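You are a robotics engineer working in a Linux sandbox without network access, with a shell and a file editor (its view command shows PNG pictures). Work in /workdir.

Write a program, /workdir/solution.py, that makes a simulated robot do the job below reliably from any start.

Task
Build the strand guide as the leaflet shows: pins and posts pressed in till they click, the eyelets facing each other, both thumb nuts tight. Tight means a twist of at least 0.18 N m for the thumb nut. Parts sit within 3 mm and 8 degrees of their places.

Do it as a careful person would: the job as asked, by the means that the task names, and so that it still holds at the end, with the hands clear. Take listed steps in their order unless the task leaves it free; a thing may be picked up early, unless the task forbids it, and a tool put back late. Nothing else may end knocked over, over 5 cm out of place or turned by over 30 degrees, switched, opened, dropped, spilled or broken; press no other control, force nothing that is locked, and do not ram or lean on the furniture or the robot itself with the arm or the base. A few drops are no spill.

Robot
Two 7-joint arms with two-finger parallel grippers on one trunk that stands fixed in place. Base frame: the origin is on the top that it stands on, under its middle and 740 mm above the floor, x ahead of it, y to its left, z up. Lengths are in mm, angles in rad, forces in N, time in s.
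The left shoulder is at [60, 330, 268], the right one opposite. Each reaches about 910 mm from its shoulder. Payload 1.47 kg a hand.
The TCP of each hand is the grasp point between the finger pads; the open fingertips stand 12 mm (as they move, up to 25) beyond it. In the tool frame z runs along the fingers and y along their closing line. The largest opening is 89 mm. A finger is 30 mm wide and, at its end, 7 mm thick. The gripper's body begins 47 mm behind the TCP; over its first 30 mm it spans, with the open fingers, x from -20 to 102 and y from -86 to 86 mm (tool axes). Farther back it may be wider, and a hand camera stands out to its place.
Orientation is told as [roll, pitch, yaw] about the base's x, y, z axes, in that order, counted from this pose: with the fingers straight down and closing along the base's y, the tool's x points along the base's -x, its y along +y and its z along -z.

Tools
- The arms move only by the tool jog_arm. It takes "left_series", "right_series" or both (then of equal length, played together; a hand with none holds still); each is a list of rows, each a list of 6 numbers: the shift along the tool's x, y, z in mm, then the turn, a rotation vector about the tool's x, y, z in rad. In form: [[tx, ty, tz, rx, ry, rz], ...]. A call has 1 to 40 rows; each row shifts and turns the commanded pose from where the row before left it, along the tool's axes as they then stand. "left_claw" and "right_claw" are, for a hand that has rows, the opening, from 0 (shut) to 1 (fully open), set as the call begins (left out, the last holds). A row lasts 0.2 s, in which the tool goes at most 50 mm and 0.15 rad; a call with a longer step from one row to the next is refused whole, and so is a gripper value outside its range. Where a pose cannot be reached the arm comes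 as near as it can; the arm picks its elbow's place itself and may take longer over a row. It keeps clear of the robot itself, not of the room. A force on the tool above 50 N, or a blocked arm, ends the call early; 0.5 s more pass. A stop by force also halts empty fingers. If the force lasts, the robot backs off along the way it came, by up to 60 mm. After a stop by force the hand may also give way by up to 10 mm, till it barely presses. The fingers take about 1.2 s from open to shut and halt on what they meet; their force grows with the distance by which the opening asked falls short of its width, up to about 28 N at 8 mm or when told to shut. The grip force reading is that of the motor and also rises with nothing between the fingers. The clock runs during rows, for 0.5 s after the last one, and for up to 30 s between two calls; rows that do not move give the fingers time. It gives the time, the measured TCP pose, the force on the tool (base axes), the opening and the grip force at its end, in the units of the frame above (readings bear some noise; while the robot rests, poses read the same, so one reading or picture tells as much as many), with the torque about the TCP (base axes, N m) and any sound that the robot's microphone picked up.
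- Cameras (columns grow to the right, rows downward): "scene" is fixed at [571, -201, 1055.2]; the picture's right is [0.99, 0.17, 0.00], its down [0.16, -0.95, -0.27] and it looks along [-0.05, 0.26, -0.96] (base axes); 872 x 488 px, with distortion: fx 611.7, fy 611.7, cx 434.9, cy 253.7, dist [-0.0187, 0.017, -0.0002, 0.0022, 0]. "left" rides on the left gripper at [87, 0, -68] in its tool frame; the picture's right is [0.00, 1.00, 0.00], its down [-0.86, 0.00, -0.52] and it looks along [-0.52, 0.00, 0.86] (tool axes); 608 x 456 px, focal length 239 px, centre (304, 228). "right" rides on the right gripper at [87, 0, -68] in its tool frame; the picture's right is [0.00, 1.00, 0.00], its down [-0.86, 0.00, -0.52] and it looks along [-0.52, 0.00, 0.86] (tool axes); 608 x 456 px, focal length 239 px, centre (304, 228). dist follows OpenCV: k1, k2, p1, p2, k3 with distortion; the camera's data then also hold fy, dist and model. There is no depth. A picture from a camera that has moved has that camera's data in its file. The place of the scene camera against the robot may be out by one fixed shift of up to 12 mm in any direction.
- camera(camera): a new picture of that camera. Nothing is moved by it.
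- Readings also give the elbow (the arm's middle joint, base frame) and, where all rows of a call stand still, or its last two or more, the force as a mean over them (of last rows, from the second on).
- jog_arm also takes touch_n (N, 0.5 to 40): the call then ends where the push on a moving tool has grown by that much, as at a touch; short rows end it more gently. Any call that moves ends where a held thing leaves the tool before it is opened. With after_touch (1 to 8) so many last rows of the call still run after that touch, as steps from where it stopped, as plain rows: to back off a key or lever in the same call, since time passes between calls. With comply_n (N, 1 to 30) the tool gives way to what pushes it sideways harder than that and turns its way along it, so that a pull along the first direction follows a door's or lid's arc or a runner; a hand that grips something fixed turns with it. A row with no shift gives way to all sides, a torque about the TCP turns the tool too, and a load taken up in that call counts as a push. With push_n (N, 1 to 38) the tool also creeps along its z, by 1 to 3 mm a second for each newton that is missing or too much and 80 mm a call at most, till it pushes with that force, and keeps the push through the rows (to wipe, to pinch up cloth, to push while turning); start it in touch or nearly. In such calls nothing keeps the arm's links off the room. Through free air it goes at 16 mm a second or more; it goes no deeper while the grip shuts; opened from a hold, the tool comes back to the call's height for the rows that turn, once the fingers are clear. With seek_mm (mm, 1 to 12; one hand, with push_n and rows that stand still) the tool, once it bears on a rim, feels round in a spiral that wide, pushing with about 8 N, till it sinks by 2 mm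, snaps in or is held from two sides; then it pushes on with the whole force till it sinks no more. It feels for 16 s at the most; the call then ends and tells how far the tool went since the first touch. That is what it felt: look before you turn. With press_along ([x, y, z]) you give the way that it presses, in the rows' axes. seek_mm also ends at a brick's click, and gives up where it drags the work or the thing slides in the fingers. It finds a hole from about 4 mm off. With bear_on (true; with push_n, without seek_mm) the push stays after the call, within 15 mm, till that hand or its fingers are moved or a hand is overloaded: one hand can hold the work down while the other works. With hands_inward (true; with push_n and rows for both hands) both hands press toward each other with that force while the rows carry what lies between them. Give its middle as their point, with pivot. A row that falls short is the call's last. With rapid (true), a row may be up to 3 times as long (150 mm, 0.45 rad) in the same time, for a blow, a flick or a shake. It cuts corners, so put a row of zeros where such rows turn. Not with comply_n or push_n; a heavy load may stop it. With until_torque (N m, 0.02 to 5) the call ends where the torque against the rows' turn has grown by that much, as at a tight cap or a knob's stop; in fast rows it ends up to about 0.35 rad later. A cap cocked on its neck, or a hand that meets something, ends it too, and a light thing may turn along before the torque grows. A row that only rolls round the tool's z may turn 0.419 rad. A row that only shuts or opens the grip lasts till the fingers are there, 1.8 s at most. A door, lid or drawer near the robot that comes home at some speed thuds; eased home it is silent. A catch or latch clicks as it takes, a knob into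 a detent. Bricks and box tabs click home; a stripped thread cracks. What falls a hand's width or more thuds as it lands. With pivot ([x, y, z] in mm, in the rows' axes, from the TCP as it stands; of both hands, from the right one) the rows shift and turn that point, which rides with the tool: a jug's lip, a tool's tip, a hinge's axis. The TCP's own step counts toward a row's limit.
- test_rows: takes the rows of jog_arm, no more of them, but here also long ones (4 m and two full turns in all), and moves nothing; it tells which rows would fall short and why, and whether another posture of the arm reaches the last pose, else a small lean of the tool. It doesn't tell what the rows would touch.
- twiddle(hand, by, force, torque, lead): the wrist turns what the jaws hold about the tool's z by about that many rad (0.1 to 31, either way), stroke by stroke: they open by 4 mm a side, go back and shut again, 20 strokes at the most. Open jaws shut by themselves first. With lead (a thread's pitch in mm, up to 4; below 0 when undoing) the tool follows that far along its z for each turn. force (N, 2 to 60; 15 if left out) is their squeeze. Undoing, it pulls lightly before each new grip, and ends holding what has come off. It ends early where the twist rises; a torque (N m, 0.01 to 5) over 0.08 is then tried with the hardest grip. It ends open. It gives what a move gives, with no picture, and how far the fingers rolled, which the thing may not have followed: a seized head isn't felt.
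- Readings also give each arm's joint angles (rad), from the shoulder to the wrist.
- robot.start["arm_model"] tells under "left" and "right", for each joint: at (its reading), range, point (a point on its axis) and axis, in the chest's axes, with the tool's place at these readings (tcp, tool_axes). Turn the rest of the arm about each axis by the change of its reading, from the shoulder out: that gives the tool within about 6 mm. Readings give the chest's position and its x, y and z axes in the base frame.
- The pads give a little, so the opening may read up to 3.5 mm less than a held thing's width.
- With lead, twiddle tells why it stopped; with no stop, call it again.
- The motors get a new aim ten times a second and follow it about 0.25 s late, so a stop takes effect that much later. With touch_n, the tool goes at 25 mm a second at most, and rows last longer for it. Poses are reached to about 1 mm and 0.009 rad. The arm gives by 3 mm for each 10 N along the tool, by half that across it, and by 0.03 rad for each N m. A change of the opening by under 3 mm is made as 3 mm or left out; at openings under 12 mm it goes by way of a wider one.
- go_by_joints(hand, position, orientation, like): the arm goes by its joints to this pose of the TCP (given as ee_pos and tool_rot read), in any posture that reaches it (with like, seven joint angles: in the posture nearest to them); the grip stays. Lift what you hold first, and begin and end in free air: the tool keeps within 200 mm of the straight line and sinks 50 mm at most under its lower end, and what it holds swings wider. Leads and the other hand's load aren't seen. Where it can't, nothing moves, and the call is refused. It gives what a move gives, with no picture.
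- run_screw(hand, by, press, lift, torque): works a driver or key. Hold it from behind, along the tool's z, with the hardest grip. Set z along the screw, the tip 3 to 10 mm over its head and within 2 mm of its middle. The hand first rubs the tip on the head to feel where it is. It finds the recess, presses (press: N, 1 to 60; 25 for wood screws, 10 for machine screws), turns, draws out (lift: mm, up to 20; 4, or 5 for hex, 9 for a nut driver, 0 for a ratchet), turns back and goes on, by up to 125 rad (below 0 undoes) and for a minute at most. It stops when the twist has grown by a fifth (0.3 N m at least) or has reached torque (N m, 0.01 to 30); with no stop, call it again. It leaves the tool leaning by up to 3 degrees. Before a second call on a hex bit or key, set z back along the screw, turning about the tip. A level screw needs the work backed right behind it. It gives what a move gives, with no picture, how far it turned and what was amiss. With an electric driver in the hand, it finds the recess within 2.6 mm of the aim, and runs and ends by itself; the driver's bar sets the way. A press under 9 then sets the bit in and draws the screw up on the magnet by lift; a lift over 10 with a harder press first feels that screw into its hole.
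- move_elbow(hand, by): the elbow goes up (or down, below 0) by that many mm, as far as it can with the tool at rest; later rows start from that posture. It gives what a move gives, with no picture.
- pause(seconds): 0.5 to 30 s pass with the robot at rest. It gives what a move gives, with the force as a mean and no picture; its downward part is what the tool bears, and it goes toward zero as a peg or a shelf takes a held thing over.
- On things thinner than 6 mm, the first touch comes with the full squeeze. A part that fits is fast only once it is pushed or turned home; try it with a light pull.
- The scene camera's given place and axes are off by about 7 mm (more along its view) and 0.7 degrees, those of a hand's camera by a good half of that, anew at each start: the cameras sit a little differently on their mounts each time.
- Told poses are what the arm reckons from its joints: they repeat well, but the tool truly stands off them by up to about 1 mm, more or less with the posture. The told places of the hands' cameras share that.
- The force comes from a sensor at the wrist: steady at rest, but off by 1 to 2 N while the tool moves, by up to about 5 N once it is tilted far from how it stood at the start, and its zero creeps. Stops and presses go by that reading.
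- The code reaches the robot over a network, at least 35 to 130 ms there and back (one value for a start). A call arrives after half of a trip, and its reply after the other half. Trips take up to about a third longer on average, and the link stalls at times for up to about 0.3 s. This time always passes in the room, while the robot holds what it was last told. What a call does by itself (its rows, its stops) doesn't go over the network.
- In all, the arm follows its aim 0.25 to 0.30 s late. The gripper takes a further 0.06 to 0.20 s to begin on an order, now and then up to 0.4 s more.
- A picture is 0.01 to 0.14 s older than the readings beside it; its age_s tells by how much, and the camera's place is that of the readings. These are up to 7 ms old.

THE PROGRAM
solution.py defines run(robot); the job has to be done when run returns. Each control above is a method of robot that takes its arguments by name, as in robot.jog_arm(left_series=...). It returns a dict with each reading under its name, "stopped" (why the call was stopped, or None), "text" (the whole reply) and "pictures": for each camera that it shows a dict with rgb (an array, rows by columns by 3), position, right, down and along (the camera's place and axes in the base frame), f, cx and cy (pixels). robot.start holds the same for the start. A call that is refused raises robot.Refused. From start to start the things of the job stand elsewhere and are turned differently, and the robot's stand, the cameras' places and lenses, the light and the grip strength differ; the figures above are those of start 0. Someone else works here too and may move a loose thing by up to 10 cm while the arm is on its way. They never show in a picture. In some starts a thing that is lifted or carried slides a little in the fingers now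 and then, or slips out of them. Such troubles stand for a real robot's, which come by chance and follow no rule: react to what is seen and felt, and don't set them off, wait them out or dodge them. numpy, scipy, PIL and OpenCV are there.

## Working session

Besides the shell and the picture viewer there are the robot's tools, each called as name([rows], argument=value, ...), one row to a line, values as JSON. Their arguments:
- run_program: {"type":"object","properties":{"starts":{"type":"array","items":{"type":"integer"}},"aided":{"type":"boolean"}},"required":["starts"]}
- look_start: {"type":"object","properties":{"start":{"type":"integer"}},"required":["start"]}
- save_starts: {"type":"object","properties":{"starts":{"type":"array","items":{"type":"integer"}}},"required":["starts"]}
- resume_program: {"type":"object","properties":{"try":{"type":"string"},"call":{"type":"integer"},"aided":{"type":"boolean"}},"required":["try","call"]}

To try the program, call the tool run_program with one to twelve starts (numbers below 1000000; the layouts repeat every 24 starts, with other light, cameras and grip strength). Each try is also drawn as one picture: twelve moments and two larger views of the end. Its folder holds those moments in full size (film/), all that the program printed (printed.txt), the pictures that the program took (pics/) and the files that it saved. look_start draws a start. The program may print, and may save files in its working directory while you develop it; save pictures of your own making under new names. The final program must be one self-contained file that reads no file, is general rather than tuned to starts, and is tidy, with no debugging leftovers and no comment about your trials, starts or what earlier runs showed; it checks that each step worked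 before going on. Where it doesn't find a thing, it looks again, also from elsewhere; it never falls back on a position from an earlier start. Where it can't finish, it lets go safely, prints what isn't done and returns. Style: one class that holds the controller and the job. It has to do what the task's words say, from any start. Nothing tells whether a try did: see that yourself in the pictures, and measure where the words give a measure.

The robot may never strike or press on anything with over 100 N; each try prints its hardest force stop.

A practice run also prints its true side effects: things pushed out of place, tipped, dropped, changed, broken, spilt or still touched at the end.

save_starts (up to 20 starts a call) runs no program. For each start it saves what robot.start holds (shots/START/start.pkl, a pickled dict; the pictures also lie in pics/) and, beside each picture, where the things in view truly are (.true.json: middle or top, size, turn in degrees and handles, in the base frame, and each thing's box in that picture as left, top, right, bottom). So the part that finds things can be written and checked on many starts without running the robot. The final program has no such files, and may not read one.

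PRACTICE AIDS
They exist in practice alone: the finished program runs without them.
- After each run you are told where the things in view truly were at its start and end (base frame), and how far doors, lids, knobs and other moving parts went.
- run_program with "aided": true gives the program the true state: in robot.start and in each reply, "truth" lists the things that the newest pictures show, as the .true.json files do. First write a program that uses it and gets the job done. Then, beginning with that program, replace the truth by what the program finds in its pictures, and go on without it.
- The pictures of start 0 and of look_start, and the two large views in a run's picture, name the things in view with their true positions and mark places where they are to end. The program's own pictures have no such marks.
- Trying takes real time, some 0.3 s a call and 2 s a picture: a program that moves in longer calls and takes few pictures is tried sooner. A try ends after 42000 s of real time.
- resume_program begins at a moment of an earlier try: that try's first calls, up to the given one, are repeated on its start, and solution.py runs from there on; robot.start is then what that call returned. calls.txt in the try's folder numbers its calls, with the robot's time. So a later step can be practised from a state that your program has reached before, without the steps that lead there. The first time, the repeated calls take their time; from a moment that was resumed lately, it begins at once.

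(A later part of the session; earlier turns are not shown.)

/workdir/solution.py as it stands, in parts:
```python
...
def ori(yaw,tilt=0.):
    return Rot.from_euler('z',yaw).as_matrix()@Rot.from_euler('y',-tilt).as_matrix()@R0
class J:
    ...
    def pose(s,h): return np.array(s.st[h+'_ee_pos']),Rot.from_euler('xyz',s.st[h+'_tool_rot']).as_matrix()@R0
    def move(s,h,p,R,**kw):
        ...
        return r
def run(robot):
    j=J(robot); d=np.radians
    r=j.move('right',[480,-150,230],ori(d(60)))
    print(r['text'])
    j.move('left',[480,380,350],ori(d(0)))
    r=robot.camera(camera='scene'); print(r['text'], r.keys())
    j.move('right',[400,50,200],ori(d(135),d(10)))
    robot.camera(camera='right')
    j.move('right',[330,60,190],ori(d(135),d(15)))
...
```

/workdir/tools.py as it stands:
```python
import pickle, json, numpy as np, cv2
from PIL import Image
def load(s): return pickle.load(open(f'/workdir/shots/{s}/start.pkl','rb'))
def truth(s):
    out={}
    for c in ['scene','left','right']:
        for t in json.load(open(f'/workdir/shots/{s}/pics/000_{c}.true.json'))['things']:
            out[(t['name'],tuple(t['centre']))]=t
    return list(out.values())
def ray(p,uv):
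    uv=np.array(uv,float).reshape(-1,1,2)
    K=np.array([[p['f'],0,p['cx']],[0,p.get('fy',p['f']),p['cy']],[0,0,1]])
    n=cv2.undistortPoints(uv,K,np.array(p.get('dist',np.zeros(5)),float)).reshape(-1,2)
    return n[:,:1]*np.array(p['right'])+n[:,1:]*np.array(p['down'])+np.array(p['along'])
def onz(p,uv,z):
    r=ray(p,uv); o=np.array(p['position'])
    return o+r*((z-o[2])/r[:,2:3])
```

```bash
cd /workdir; ls runs/004_start0 runs/004_start0/pics; cat runs/004_start0/calls.txt | head -8; head -30 runs/004_start0/printed.txt; cat >> tools.py <<'EOF'
import glob,os
def pic(path):
    d=json.load(open(path.replace('.png','.json'))); d['rgb']=np.array(Image.open(path).convert('RGB'))
    for k in ['position','right','down','along']: d[k]=np.array(d[k],float)
    return d
def mont(ims,cols,out,scale=1,crop=None,labels=None):
    L=[]
    for k,i in enumerate(ims):
        lab=labels[k] if labels else None
        if isinstance(i,str):
            lab=lab or os.path.basename(i)[:-4]; i=np.array(Image.open(i).convert('RGB'))
        if crop: i=i[crop[1]:crop[3],crop[0]:crop[2]]
        if i.ndim==2: i=np.dstack([i]*3)
        i=cv2.resize(np.ascontiguousarray(i),None,fx=scale,fy=scale,interpolation=cv2.INTER_CUBIC if scale>1 else cv2.INTER_AREA)
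        if lab: cv2.putText(i,str(lab),(3,14),0,0.5,(255,255,0),1)
        L.append(i)
    h=max(i.shape[0] for i in L); w=max(i.shape[1] for i in L)
    rows=-(-len(L)//cols); M=np.zeros((rows*h,cols*w,3),np.uint8)
    for k,i in enumerate(L): M[k//cols*h:k//cols*h+i.shape[0],k%cols*w:k%cols*w+i.shape[1]]=i
    Image.fromarray(M).save(out)
EOF
python3 -c "
from tools import *
F=sorted(glob.glob('runs/004_start0/pics/*_right.png'))
mont(F[-6:-4],1,'tmp/a.png',2,crop=(0,0,608,330))
mont(F[-4:],2,'tmp/b.png',1.5)
F=sorted(glob.glob('runs/004_start0/pics/*_left.png'))
mont(F[-6:],3,'tmp/c.png',1)
"
```

```text
runs/004_start0:
calls.txt
film
film.png
pics
printed.txt
solution.py

runs/004_start0/pics:
000_left.json
000_left.png
000_right.json
000_right.png
000_scene.json
000_scene.png
003_scene.json
003_scene.png
005_right.json
005_right.png
007_right.json
007_right.png
010_right.json
010_right.png
012_right.json
012_right.png
015_right.json
015_right.png
018_right.json
018_right.png
022_right.json
022_right.png
027_left.json
027_left.png
029_left.json
029_left.png
032_left.json
032_left.png
034_left.json
034_left.png
036_left.json
036_left.png
039_left.json
039_left.png
1 2.4 s jog_arm
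2 4.1 s jog_arm
3 4.1 s camera
4 7.0 s jog_arm
5 7.1 s camera
6 8.3 s jog_arm
7 8.4 s camera
8 10.0 s jog_arm
right [ 480. -150.  230.] err [-0.5  0.1  0.4] 0.004 None [-1.091, -0.316, 1.381, 2.073, 0.344, 1.15, 2.231] 2.4 []
time_s: 2.4
left_ee_pos: [382.2, 260.5, 342.5]
left_tool_rot: [0.0, 0.0, 0.0]
left_ft_force: [0.1, 0.1, -0.3]
left_torque: [-0.02, 0.02, 0.0]
left_gripper_width: 88.8
left_finger_force: 0.1
left_joint angles: [0.724, -0.553, -0.375, 2.18, -0.194, 1.484, -2.724]
left_elbow: [-11.1, 419.1, 542.9]
right_ee_pos: [479.5, -149.9, 230.4]
right_tool_rot: [0.0, -0.004, 1.047]
right_ft_force: [-0.3, 0.2, -0.2]
right_torque: [-0.03, -0.05, 0.01]
right_gripper_width: 88.8
right_finger_force: 0.1
right_joint angles: [-1.091, -0.316, 1.381, 2.073, 0.344, 1.15, 2.231]
right_elbow: [68.0, -234.0, 550.0]
right joints allow a turn about the tool's z of: [1.222, -5.411]
chest position: [-0.0, 0.2, 268.0]
chest axes: [[1.0, 0.0, 0.0], [0.0, 1.0, 0.0], [0.0, 0.0, 1.0]]
left [480. 380. 350.] err [ 0.1  0.3 -0.1] 0.002 None [0.881, -0.305, -0.848, 1.885, -0.229, 1.466, -3.061] 4.1 []
taken dict_keys(['stopped', 'text', 'taken', 'pictures'])
right [400.  50. 200.] err [-0.7 -0.4 -0.8] 0.006 None [-1.377, -0.328, 2.04, 1.915, 0.511, 1.152, 1.234] 7.0 []
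right [330.  60. 190.] err [ 0.5  0.1 -0.3] 0.005 None [-1.175, -0.101, 2.005, 2.119, 0.426, 1.007, 1.388] 8.3 []
right [420. 160. 190.] err [-0.1  0.9 -0.4] 0.007 None [-1.653, -0.67, 2.244, 1.473, 0.791, 1.332, 1.246] 10.0 []
right [444. 113. 110.] err [ 1.  -0.2  0.3] 0.007 None [-1.466, -0.843, 2.115, 1.606, 0.588, 1.131, 1.48] 11.7 []
right [444. 113. 150.] err [-0.7  0.1  0.8] 0.009 None [-1.58, -0.962, 1.957, 1.356, 0.84, 1.553, 2.916] 15.1 []
right [293. -31. 120.] err [ 0.2 -1.2  0. ] 0.004 None [-0.539, -0.771, 1.375, 2.461, 0.888, 1.08, 2.658] 17.2 []
right [293. -31.  75.] err [-0.2  0.6  0.3] 0.004 None [-0.641, -0.745, 1.553, 2.485, 0.977, 0.96, 2.625] 18.4 []
```

View /workdir/tmp/a.png

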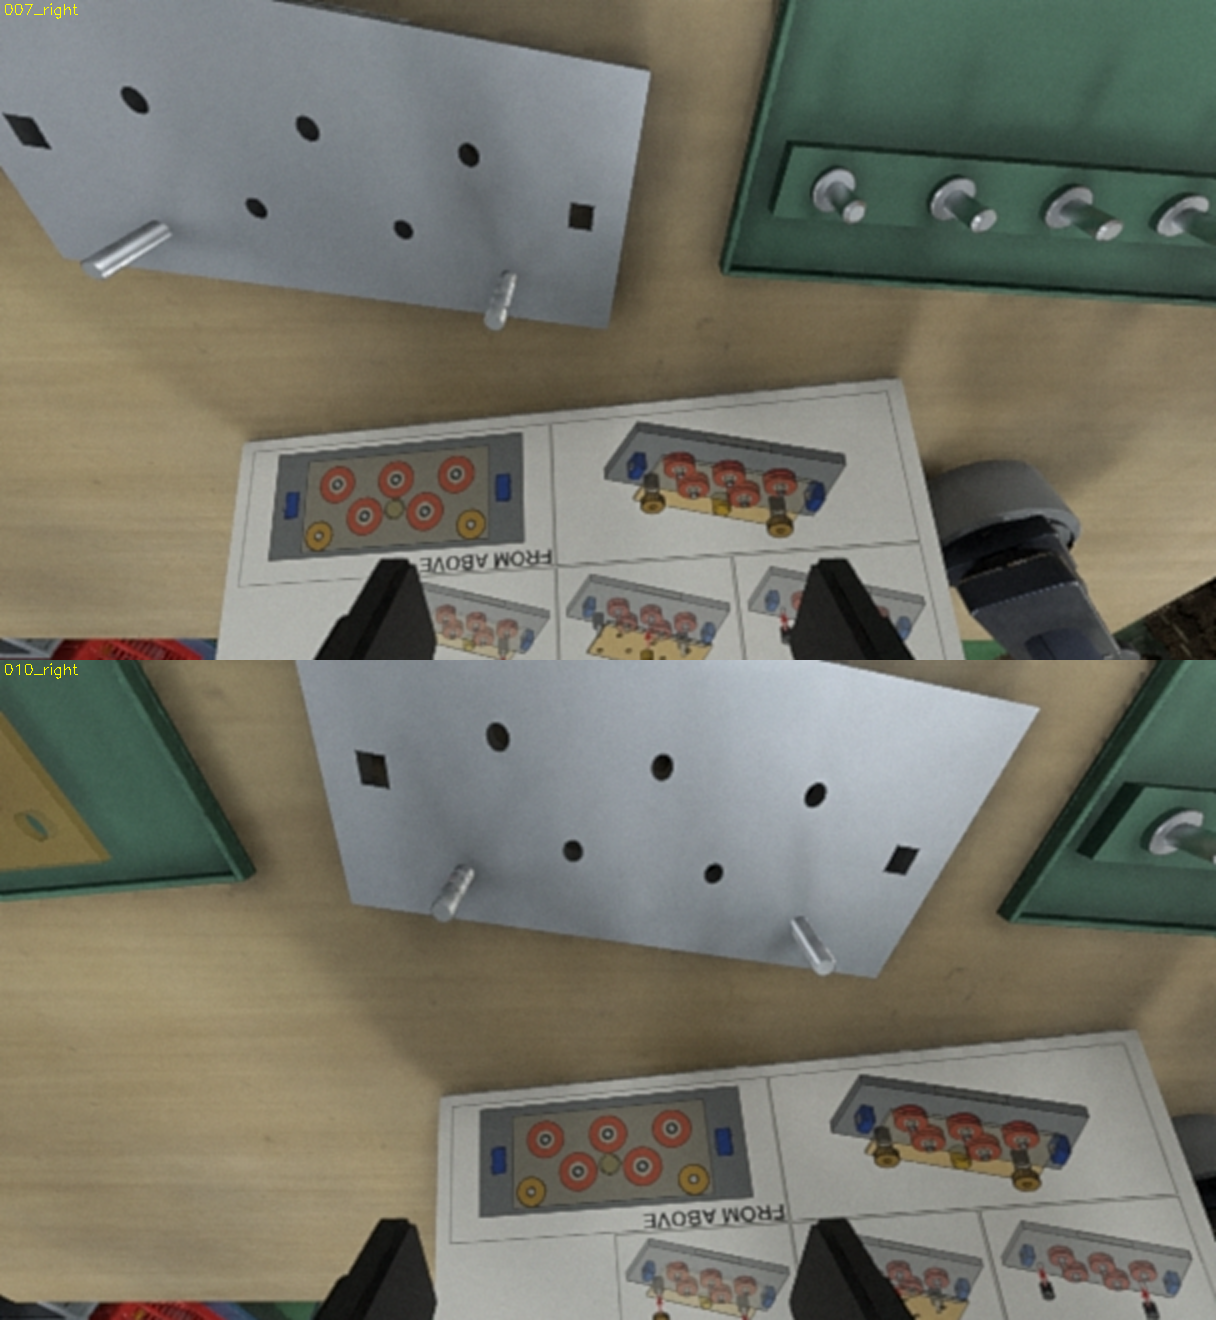

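View /workdir/tmp/b.png

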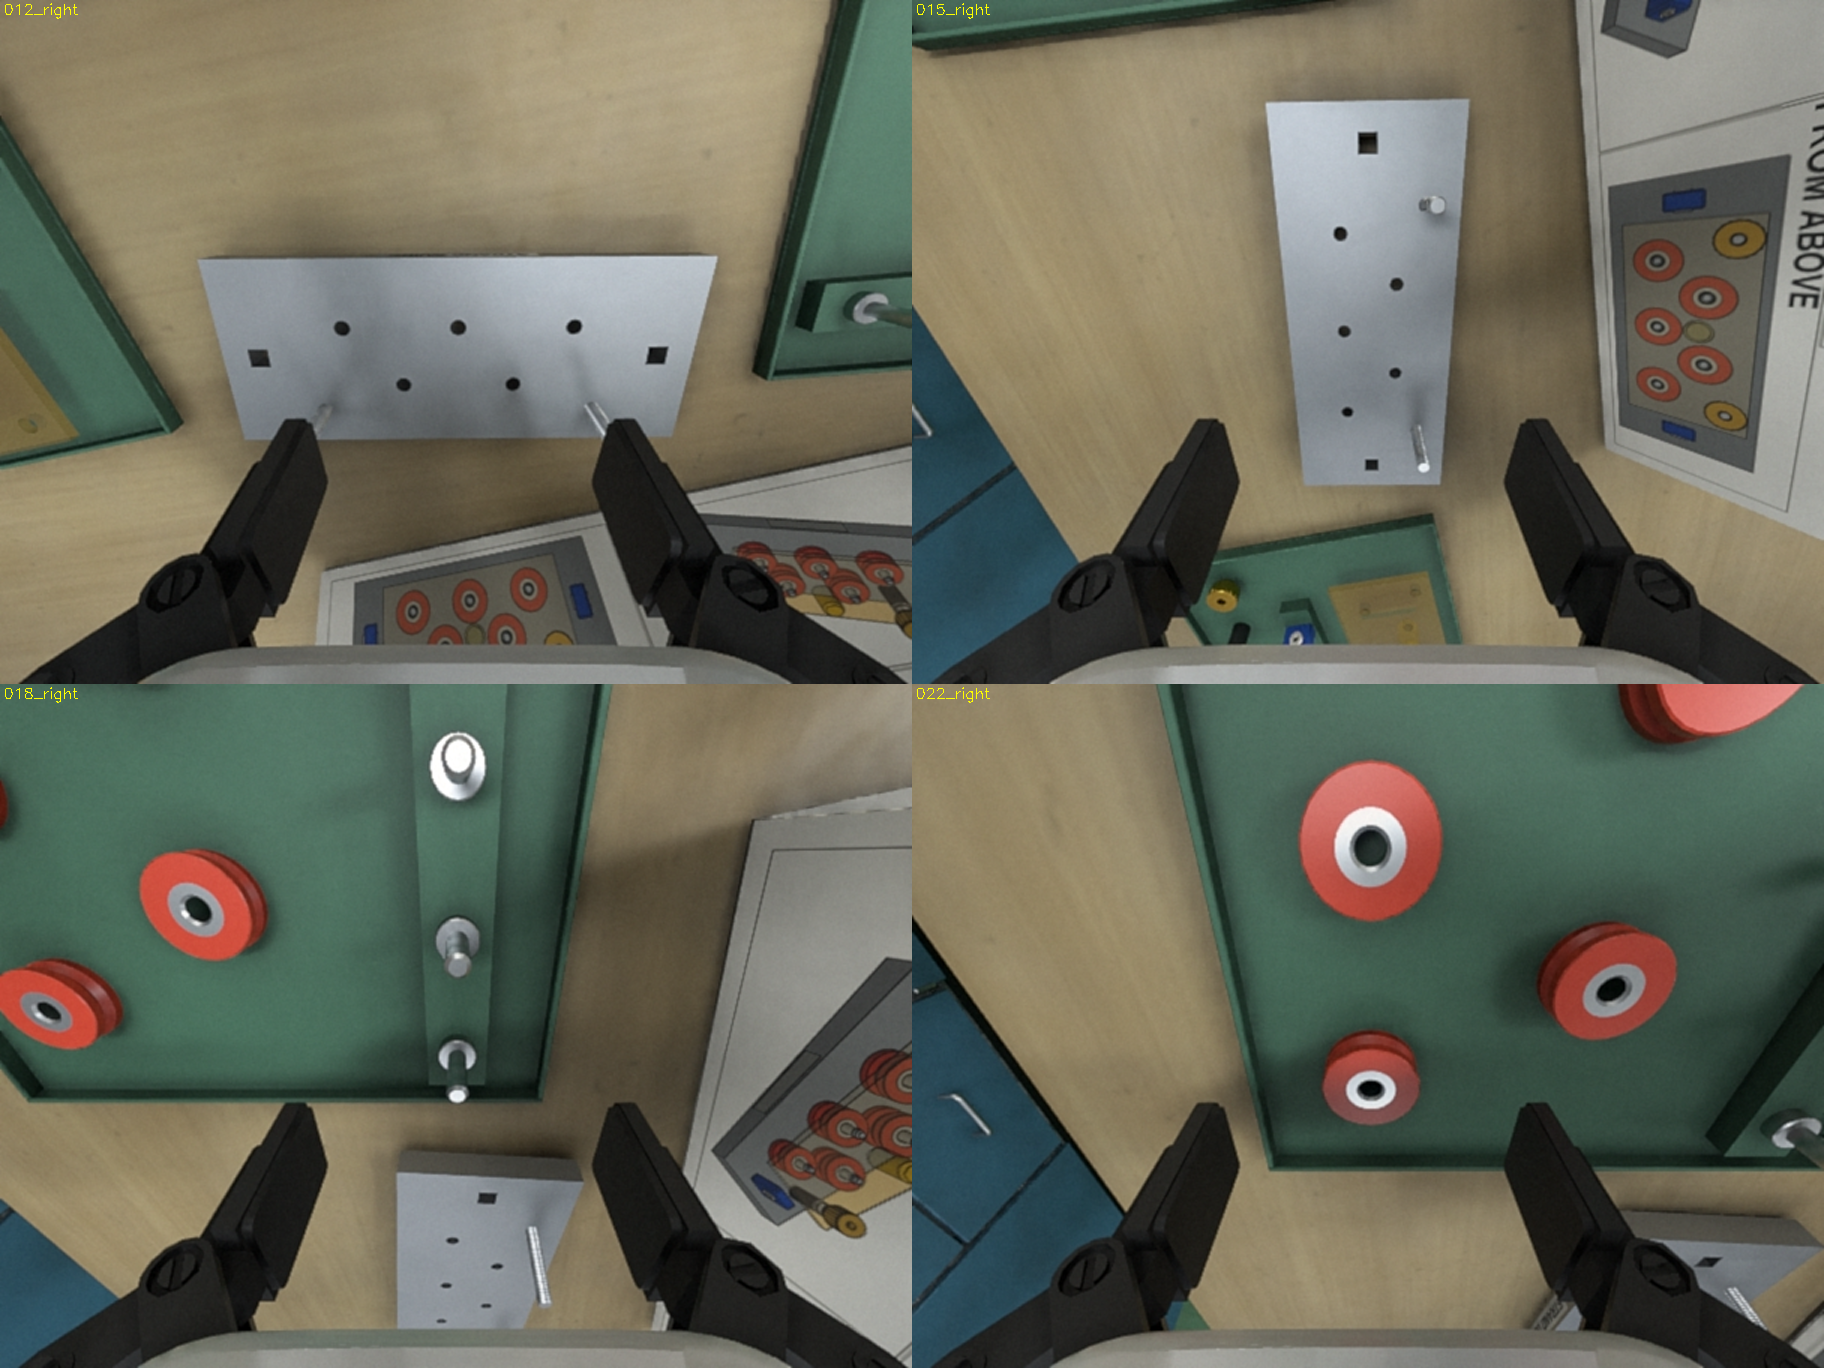

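View /workdir/tmp/c.png

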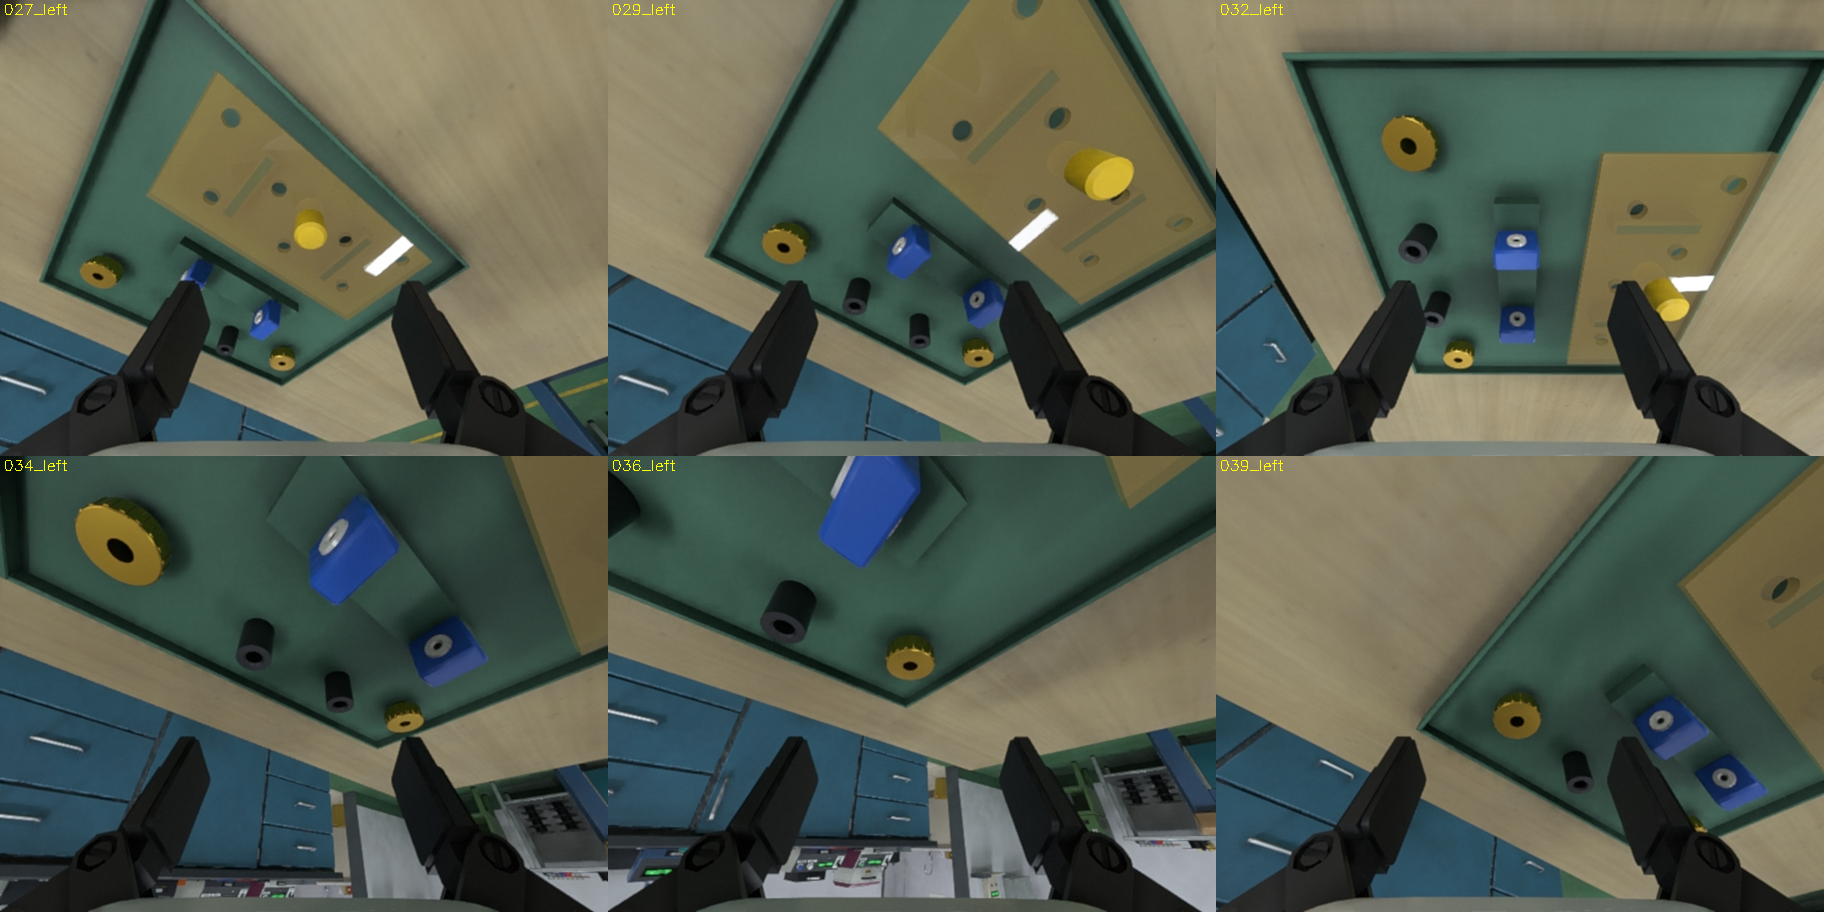

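```bash
cd /workdir; python3 - <<'EOF'
s=open('solution.py').read()
s=s[:s.index('def run(')]
s+='''
    def grip(s,h,w,n=1):
        r=s.r.jog_arm(**{h+'_series':[[0]*6]*n,h+'_claw':w/89.}); s.st=r
        print(h,'grip',w,r[h+'_gripper_width'],r[h+'_finger_force'],r[h+'_ft_force'],r['time_s'])
    def cam(s,h,name):
        r=s.r.camera(camera=h); p,R=s.pose(h)
        pickle.dump((r['pictures'][h],p,R),open(name+'.pkl','wb'))
CAM=np.array([87,0,-68.])
def run(robot):
    j=J(robot); d=np.radians
    j.move('left',[480,480,400],ori(d(0)))
    j.move('right',[480,-150,230],ori(d(60)))
    o=np.array([171,-5,5.]); u=np.array([.62,.785,0]); v=np.array([-.785*.643,.62*.643,.766]); n=np.cross(u,v)
    R=ori(d(141.7),d(19))
    for k,(a,b) in enumerate([(110,75),(110,200),(310,200)]):
        c=o+a*u+b*v+165*n
        j.move('right',c-R@CAM,R); j.cam('right','leaf%d'%k)
    j.move('right',[444,113,150],ori(d(126)))
    k=0
    for yaw,z,t in [(126,100,0),(170,100,0),(80,100,0),(36,120,0),(0,110,0),(80,200,-25),(80,90,20)]:
        j.move('right',[444,113,z],ori(d(yaw),d(t))); j.cam('right','base%d'%k); k+=1
    j.move('right',[293,-31,120],ori(d(131)))
    j.grip('right',40)
    j.move('right',[293,-31,85],ori(d(131)))
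    j.cam('right','pin0')
    j.move('right',[293,-31,52],ori(d(131)))
    j.cam('right','pin1')
    j.grip('right',0)
    j.cam('right','pin2')
    j.move('right',[293,-31,90],ori(d(131)))
    j.cam('right','pin3')
    j.move('right',[400,-100,150],ori(d(131)))
    j.cam('right','pin4')
    j.move('right',[450,-50,200],ori(d(90),d(60)))
    j.cam('right','pin5')
    j.move('left',[685,321,200],ori(d(0)))
    j.move('left',[729,237,100],ori(d(49)))
    j.grip('left',45)
    j.move('left',[729,237,75],ori(d(49)))
    j.cam('left','post0')
    j.move('left',[729,237,48],ori(d(49)))
    j.cam('left','post1')
    j.grip('left',0)
    j.cam('left','post2')
    j.move('left',[729,237,90],ori(d(49)))
    j.cam('left','post3')
    j.move('left',[560,100,120],ori(d(-41)))
    j.cam('left','post4')
    print(robot.test_rows(left_series=[[0,0,0,0,0,3.0]]))
'''
open('solution.py','w').write(s)
EOF
```

```text
(no output)
```

run_program(starts=[0])

```text
start 0: the program ran to its end; ended at 58 s after 51 calls; force stops 0; side effects: sg pin4 is still touched; sg post0 is still touched; picture: runs/005_start0/film.png
truly, at the start (base frame, mm): strand guide base middle [444.0, 113.0, 29.0], turned 36.0 degrees; grooved roller middle [266.0, -274.0, 11.0], turned 41.0 degrees; grooved roller middle [327.0, -221.0, 11.0], turned 41.0 degrees; grooved roller middle [387.0, -168.0, 11.0], turned 41.0 degrees; grooved roller middle [247.0, -191.0, 11.0], turned 41.0 degrees; grooved roller middle [307.0, -138.0, 11.0], turned 41.0 degrees; spacer sleeve middle [780.0, 197.0, 15.0], turned 49.0 degrees; spacer sleeve middle [822.0, 245.0, 15.0], turned 49.0 degrees; roller guard middle [685.0, 321.0, 33.0], turned 49.0 degrees; axle pin middle [143.0, -163.0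, 25.0], turned 41.0 degrees; axle pin middle [180.0, -130.0, 25.0], turned 41.0 degrees; axle pin middle [218.0, -97.0, 25.0], turned 41.0 degrees; axle pin middle [256.0, -64.0, 25.0], turned 41.0 degrees; axle pin middle [293.0, -31.0, 25.0], turned 41.0 degrees; eyelet post middle [729.0, 237.0, 22.0], turned 49.0 degrees; thumb nut middle [731.0, 155.0, 12.0], turned 49.0 degrees
truly, at the end (base frame, mm): strand guide base middle [444.0, 113.0, 29.0], turned 36.0 degrees; grooved roller middle [247.0, -191.0, 11.0], turned 41.0 degrees; grooved roller middle [307.0, -138.0, 11.0], turned 41.0 degrees; spacer sleeve middle [780.0, 197.0, 15.0], turned 49.0 degrees; spacer sleeve middle [822.0, 245.0, 15.0], turned 49.0 degrees; roller guard middle [685.0, 321.0, 33.0], turned 49.0 degrees; axle pin middle [143.0, -163.0, 25.0], turned 41.0 degrees; axle pin middle [180.0, -130.0, 25.0], turned 41.0 degrees; axle pin middle [218.0, -97.0, 25.0], turned 41.0 degrees; axle pin middle [256.0, -64.0, 25.0], turned 41.0 degrees; axle pin middle [450.0, -27.0, 186.0], turned 0.0 degrees; eyelet post middle [561.0, 100.0, 93.0], turned -41.0 degrees; thumb nut middle [731.0, 155.0, 12.0], turned 49.0 degrees; eyelet post middle [774.0, 290.0, 22.0], turned 49.0 degrees; thumb nut middle [855.0, 299.0, 12.0], turned 49.0 degrees; guard tray middle [736.0, 276.0, 10.0], turned 49.0 degrees
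]
right [444. 113. 100.] err [-1.1 -0.3 -1. ] 0.002 None [-1.41, -0.97, 1.932, 1.644, 0.958, 1.232, 2.054] 21.0 []
right [444. 113. 120.] err [0.5 0.1 0.2] 0.003 None [-1.382, -1.021, 1.829, 1.616, 1.014, 1.325, 2.8] 23.1 []
right [444. 113. 110.] err [0.1 0.4 4.2] 0.248 None [-1.386, -1.595, 1.311, 1.588, 1.588, 1.831, 3.067] 24.7 []
right [444. 113. 200.] err [ 0.  -0.4  0.2] 0.006 None [-1.789, -1.365, 1.333, 0.724, 1.237, 2.171, 2.185] 27.5 []
right [444. 113.  90.] err [ 0.6 -0.1 -0.5] 0.003 None [-1.229, -1.244, 1.648, 1.925, 1.642, 1.335, 1.696] 30.0 []
right [293. -31. 120.] err [ 0.2 -0.2 -0.5] 0.005 None [-0.611, -1.023, 1.377, 2.433, 1.063, 1.276, 0.97] 32.3 []
right grip 40 40.4 0.0 [-0.6, 0.1, -0.2] 33.9
right [293. -31.  85.] err [-0.3 -0.4  0.5] 0.006 None [-0.642, -1.019, 1.484, 2.461, 1.14, 1.199, 0.955] 35.0 []
right [293. -31.  52.] err [-0.4  0.1 -0.4] 0.005 None [-0.698, -1.03, 1.599, 2.464, 1.229, 1.147, 0.913] 36.1 []
right grip 0 8.0 27.8 [-0.3, 0.0, -0.2] 37.8
right [293. -31.  90.] err [0.1 0.2 0.4] 0.006 None [-0.639, -1.012, 1.468, 2.457, 1.129, 1.204, 0.958] 38.9 []
right [ 400. -100.  150.] err [ 0.4  0.4 -0.2] 0.006 None [-0.984, -0.895, 1.382, 2.302, 0.935, 1.255, 0.744] 40.6 []
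right [450. -50. 200.] err [ 0.4 -0.3  0.4] 0.003 None [-1.356, -0.377, 1.515, 2.379, 1.559, 1.368, 0.857] 43.4 []
left [685. 321. 200.] err [ 0.4  0.3 -0.1] 0.0 None [2.443, -0.925, -1.92, 1.295, -0.855, 1.471, -2.698] 46.1 []
left [729. 237. 100.] err [ 0.1 -0.2 -0.3] 0.005 None [2.78, -1.093, -2.166, 1.098, -0.857, 1.335, -1.784] 48.3 []
left grip 45 44.8 0.1 [0.3, -0.2, 0.3] 49.9
left [729. 237.  75.] err [ 0.   0.4 -0.1] 0.006 None [2.777, -1.127, -2.175, 1.11, -0.88, 1.302, -1.784] 51.0 []
left [729. 237.  48.] err [-0.5 -0.3  0.2] 0.006 None [2.77, -1.159, -2.187, 1.141, -0.909, 1.246, -1.765] 52.1 []
left grip 0 26.0 27.8 [-0.1, -0.1, 0.4] 53.6
left [729. 237.  90.] err [0.2 0.5 0.3] 0.007 None [2.772, -1.117, -2.149, 1.098, -0.883, 1.333, -1.787] 54.9 []
left [560. 100. 120.] err [ 0.6 -0.5 -1.2] 0.005 None [2.55, -0.96, -1.787, 1.789, -0.995, 1.267, -2.819] 58.2 []
{'stopped': None, 'text': 'left hand would fall short: row 1 (row 1: joint 7 at its end (1 is at the shoulder); short by 0.0 mm and 2.618 rad; another posture of the arm reaches the last pose)', 'left hand would fall short': 'row 1 (row 1: joint 7 at its end (1 is at the shoulder); short by 0.0 mm and 2.618 rad; another posture of the arm reaches the last pose)', 'pictures': {}}
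```

```bash
cd /workdir; ls runs/005_start0; cat >> tools.py <<'EOF'
def pk(run,name): return pickle.load(open(glob.glob(f'/workdir/runs/{run}*/**/{name}.pkl',recursive=True)[0],'rb'))
EOF
python3 -c "
from tools import *
I=[pk('005','leaf%d'%k)[0]['rgb'][::-1,::-1] for k in range(3)]
mont([I[0][150:330,150:450],I[2][150:330,150:450],I[1][150:330,150:450],I[1][150:330,300:600]],2,'tmp/a.png',3)
N=['pin0','pin2','pin3','pin5','post0','post2','post3','post4']
mont([pk('005',n)[0]['rgb'] for n in N],4,'tmp/b.png',3,crop=(229,190,379,340),labels=N)
"
```

```text
base0.pkl
base1.pkl
base2.pkl
base3.pkl
base4.pkl
base5.pkl
base6.pkl
calls.txt
film
film.png
leaf0.pkl
leaf1.pkl
leaf2.pkl
pics
pin0.pkl
pin1.pkl
pin2.pkl
pin3.pkl
pin4.pkl
pin5.pkl
post0.pkl
post1.pkl
post2.pkl
post3.pkl
post4.pkl
printed.txt
solution.py
```

View /workdir/tmp/a.png

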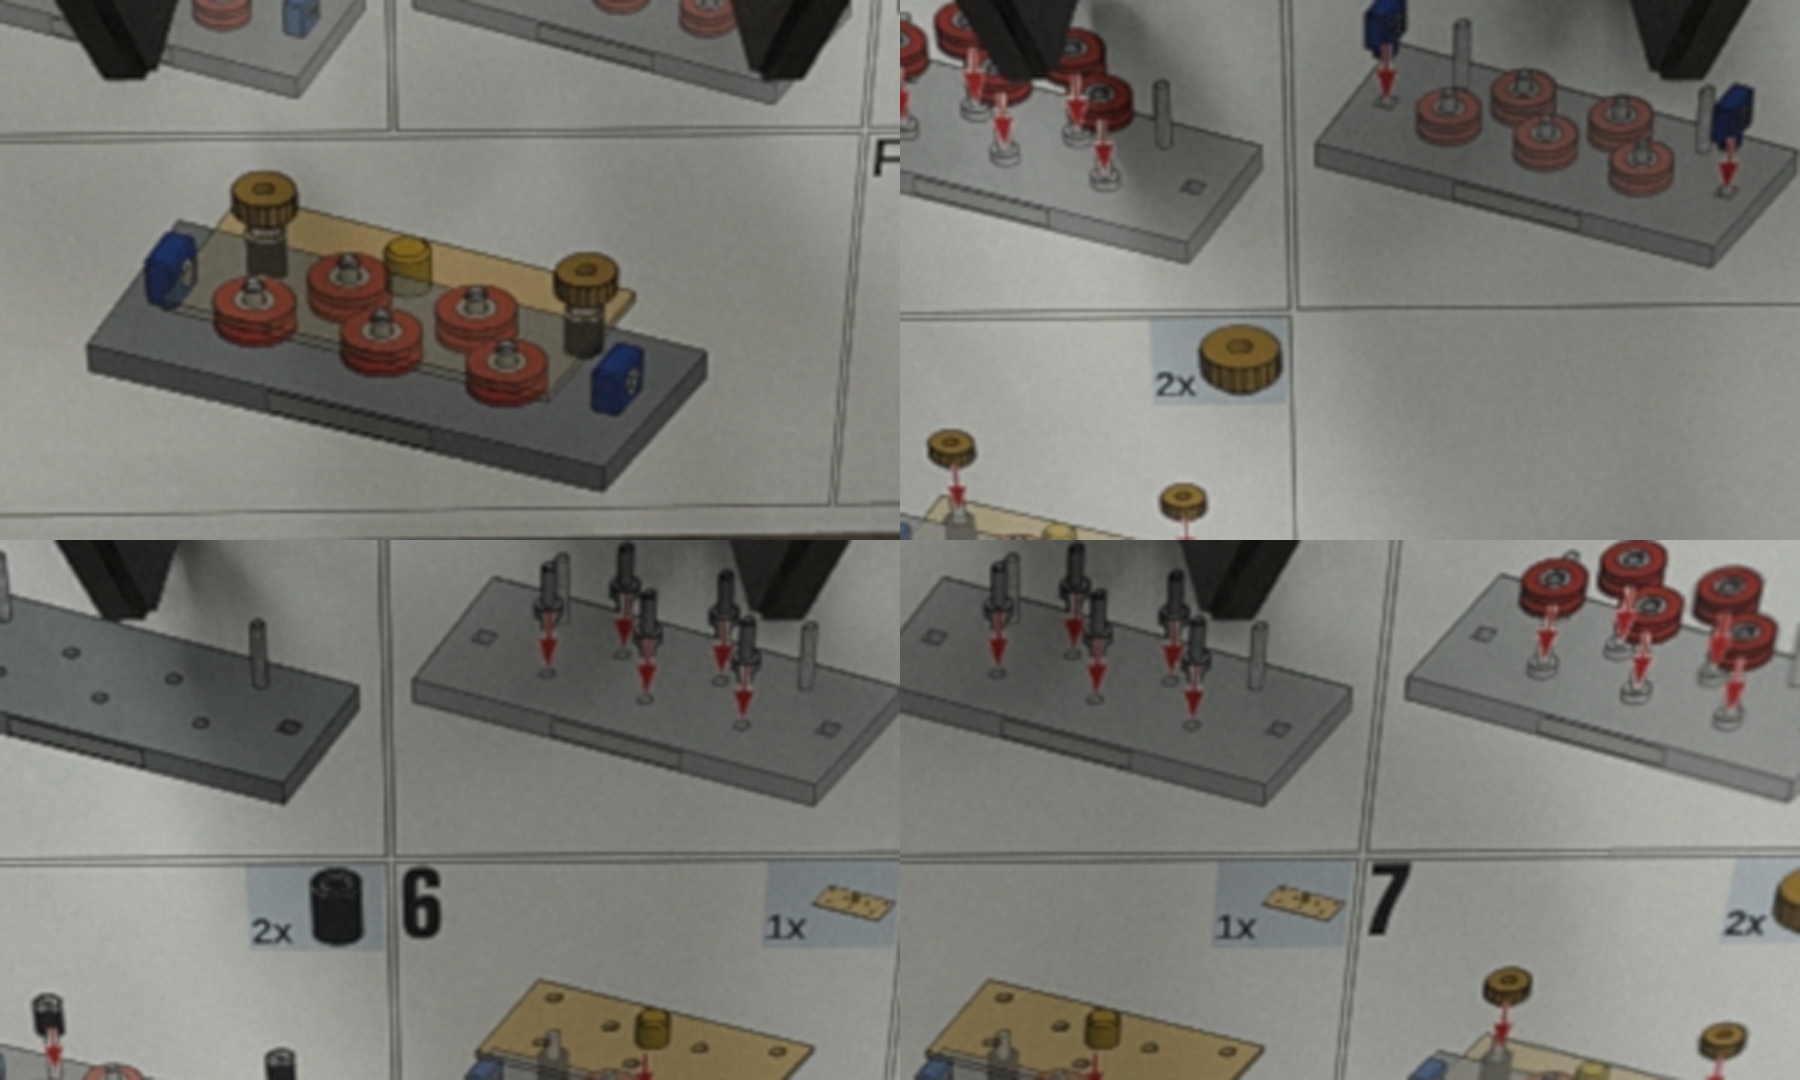

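View /workdir/tmp/b.png

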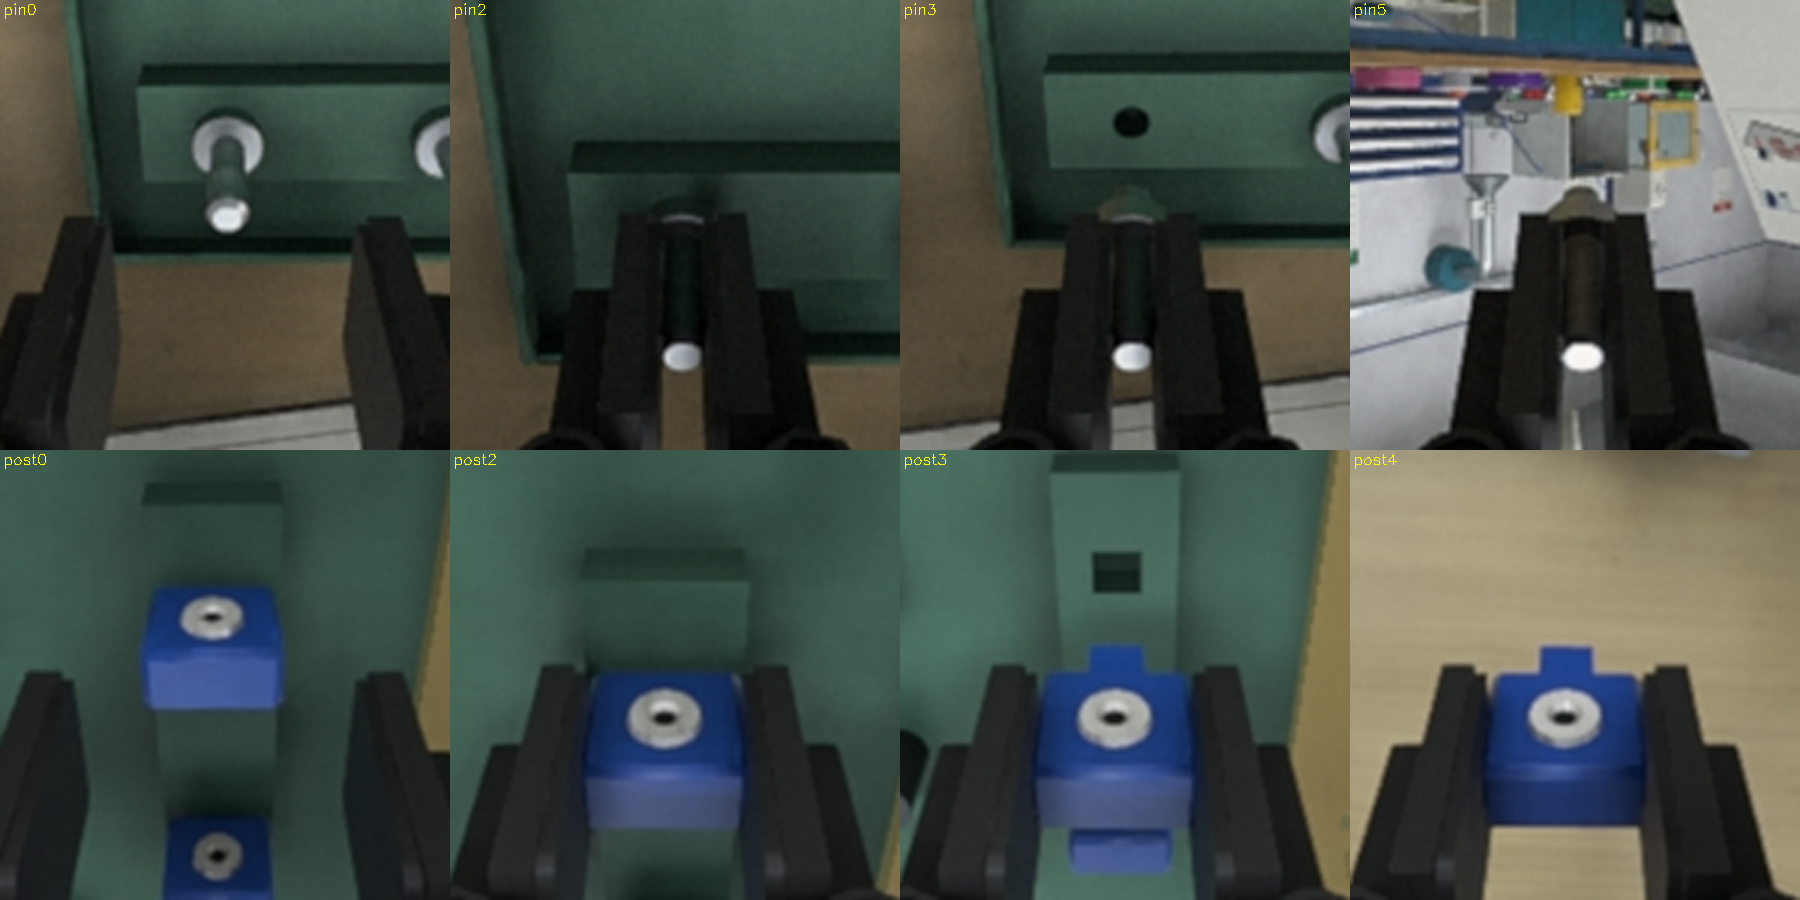

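```bash
cd /workdir; cat > geo1.py <<'EOF'
from tools import *
from scipy.optimize import least_squares
from scipy.spatial.transform import Rotation as Rot
from scipy.ndimage import map_coordinates
def proj(p,P,c=np.zeros(6)):
    C=np.array([p['right'],p['down'],p['along']]).T
    u,_,vt=np.linalg.svd(C);C=u@vt
    q=((np.asarray(P,float)-p['position'])@C-c[:3])@Rot.from_rotvec(c[3:]).as_matrix()
    return q[...,:2]/q[...,2:]*p['f']+[p['cx'],p['cy']]
def edges(img,uv,nrm,r,sign):
    t=np.arange(-r,r+.01,.25)
    pts=uv[:,None]+nrm[:,None]*t[None,:,None]
    if img.ndim==2:
        pr=map_coordinates(img,[pts[...,1],pts[...,0]],order=3,mode='nearest')
        g=(pr[:,4:]-pr[:,:-4])*sign
    else:
        pr=np.stack([map_coordinates(img[...,k],[pts[...,1],pts[...,0]],order=3,mode='nearest') for k in range(3)],-1)
        g=np.linalg.norm(pr[:,4:]-pr[:,:-4],axis=-1)
    k=np.clip(g.argmax(1),1,g.shape[1]-2);i=np.arange(len(g))
    a,b,c=g[i,k-1],g[i,k],g[i,k+1]
    d=np.clip((a-c)/(2*(a-2*b+c)-1e-9),-1,1)
    ok=(uv>3).all(1)&(uv[:,0]<604)&(uv[:,1]<452)
    return uv+nrm*(t[k+2]+d*.25)[:,None],b*ok
if __name__=='__main__':
  V=[pk('005','base%d'%k)[0] for k in range(7)]+[pic('runs/004_start0/pics/%03d_right.png'%k) for k in (5,7,10,12,15)]
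  # params: cam6, base x y yaw z, hx, hy1, hx2, hy2, r, sx, sy, s, L, W
  x0=np.array([0,0,0,0,0,0,444,113,np.radians(36),14, 60,-16,30,16,4,107,0,5,125,52.])
  def model(x):
    hx,hy1,hx2,hy2,r,sx,sy,s,L,W=x[10:]
    P=[];N=[];K=[]
    a=np.linspace(0,2*np.pi,16,endpoint=False);e=np.c_[np.cos(a),np.sin(a)]
    for c in [(-hx,hy1),(0,hy1),(hx,hy1),(-hx2,hy2),(hx2,hy2)]: P+=list(c+r*e);N+=list(e);K+=[0]*16
    for c in [(-sx,sy),(sx,sy)]:
      for n in np.array([(1,0),(0,1),(-1,0),(0,-1.)]):
        for t in (-.5,0,.5): P.append(c+n*s+n[::-1]*t*s);N.append(n);K.append(0)
    for n in np.array([(1,0),(0,1),(-1,0),(0,-1.)]):
        for t in np.linspace(-.9,.9,15): P.append((n+n[::-1]*t)*[L,W]);N.append(n);K.append(1)
    R=Rot.from_euler('z',x[8]).as_matrix()
    P=np.c_[P,np.zeros(len(P))]@R.T+[x[6],x[7],x[9]];N=np.c_[N,np.zeros(len(N))]@R.T
    return P,N,np.array(K)
  p=V[0]; g=p['rgb'].mean(2)
  n,l,st,ce=cv2.connectedComponentsWithStats((g<60).astype(np.uint8))
  Q=onz(p,ce[(st[:,4]>20)&(st[:,4]<400)],14)-[444,113,0]
  Q=Q@Rot.from_euler('z',np.radians(36)).as_matrix(); Q=Q[(abs(Q[:,0])<125)&(abs(Q[:,1])<50)];print(Q.round(1))
  x=np.r_[x0,np.zeros(6*len(V))]
  def cam(x,k): return x[:6]+x[20+6*k:26+6*k]
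  for r in (7,5,3,2,2):
    obs=[]
    P,N,K=model(x[:20])
    for k,p in enumerate(V):
      uv=proj(p,P,cam(x,k));T=np.cross([0,0,1],N);t=proj(p,P+T*.1,cam(x,k))-uv;n=t[:,::-1]*[1,-1];n/=np.linalg.norm(n,axis=1)[:,None]
      n*=np.sign(((proj(p,P+N*.1,cam(x,k))-uv)*n).sum(1))[:,None]
      g=p['rgb'].astype(float)
      q,s=edges(g.mean(2),uv,n,r,1);q2,s2=edges(g[...,2],uv,n,r,-1)
      q[K==1]=q2[K==1];s[K==1]=s2[K==1]
      obs.append((q,n,s>15))
    def res(x):
      P,_,_=model(x[:20])
      return np.concatenate([(((proj(p,P,cam(x,k))-o[0])*o[1]).sum(1))[o[2]] for k,(p,o) in enumerate(zip(V,obs))]+[(x[20:].reshape(-1,6)/[.5,.5,.5,.002,.002,.002]).ravel()*.3])
    s=least_squares(res,x,loss='soft_l1',f_scale=.3);x=s.x;print(np.median(abs(s.fun)).round(3),x[:20].round(3))
  print(x[20:].reshape(-1,6).round(3))
EOF
python3 geo1.py
```

```text
[[ -61.8  -13.7   14. ]
 [  59.9  -12.6   14. ]
 [  -0.9  -13.    14. ]
 [-108.6    2.6   14. ]
 [ 106.2    4.6   14. ]
 [ -31.6   20.1   14. ]
 [  29.3   20.7   14. ]]
0.19 [-7.70000e-01 -1.83300e+00 -2.45900e+00 -1.00000e-03 -1.00000e-03
  0.00000e+00  4.44283e+02  1.12592e+02  6.36000e-01  1.75060e+01
  5.99390e+01 -1.64960e+01  2.99860e+01  1.65020e+01  3.35100e+00
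  1.05973e+02 -1.80000e-02  5.04100e+00  1.24993e+02  5.20880e+01]
0.105 [-7.22000e-01 -1.82100e+00 -2.55400e+00 -1.00000e-03 -2.00000e-03
  1.00000e-03  4.44305e+02  1.12647e+02  6.35000e-01  1.74610e+01
  5.99580e+01 -1.65070e+01  2.99830e+01  1.64900e+01  3.91800e+00
  1.05956e+02  0.00000e+00  5.07000e+00  1.25033e+02  5.21200e+01]
0.105 [-7.99000e-01 -1.85100e+00 -2.46900e+00 -1.00000e-03 -1.00000e-03
  1.00000e-03  4.44300e+02  1.12660e+02  6.36000e-01  1.73930e+01
  5.99510e+01 -1.65060e+01  2.99790e+01  1.64840e+01  3.92000e+00
  1.05941e+02 -3.00000e-03  5.07000e+00  1.25019e+02  5.21160e+01]
0.105 [-7.87000e-01 -1.84700e+00 -2.47900e+00 -1.00000e-03 -1.00000e-03
  1.00000e-03  4.44297e+02  1.12663e+02  6.36000e-01  1.74010e+01
  5.99520e+01 -1.65060e+01  2.99800e+01  1.64860e+01  3.92100e+00
  1.05944e+02 -2.00000e-03  5.07000e+00  1.25023e+02  5.21170e+01]
0.105 [-7.87000e-01 -1.84700e+00 -2.47900e+00 -1.00000e-03 -1.00000e-03
  1.00000e-03  4.44297e+02  1.12663e+02  6.36000e-01  1.74010e+01
  5.99520e+01 -1.65060e+01  2.99800e+01  1.64860e+01  3.92100e+00
  1.05944e+02 -2.00000e-03  5.07000e+00  1.25023e+02  5.21170e+01]
[[ 0.026 -0.099 -0.064  0.    -0.    -0.   ]
 [-0.17   0.185 -0.046  0.002  0.001  0.001]
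 [-0.064  0.033  0.193 -0.     0.    -0.   ]
 [-0.159  0.028 -0.163 -0.001 -0.    -0.001]
 [ 0.115  0.043 -0.159 -0.    -0.     0.   ]
 [ 0.097  0.038  0.143 -0.     0.     0.001]
 [-0.366 -0.034  0.213 -0.001  0.001  0.   ]
 [ 0.185 -0.234  0.138 -0.    -0.001 -0.   ]
 [-0.042  0.069  0.01   0.     0.    -0.   ]
 [ 0.047 -0.027 -0.075 -0.    -0.001 -0.   ]
 [ 0.177 -0.123  0.17   0.    -0.001  0.   ]
 [ 0.093  0.108 -0.434  0.     0.     0.   ]]
```

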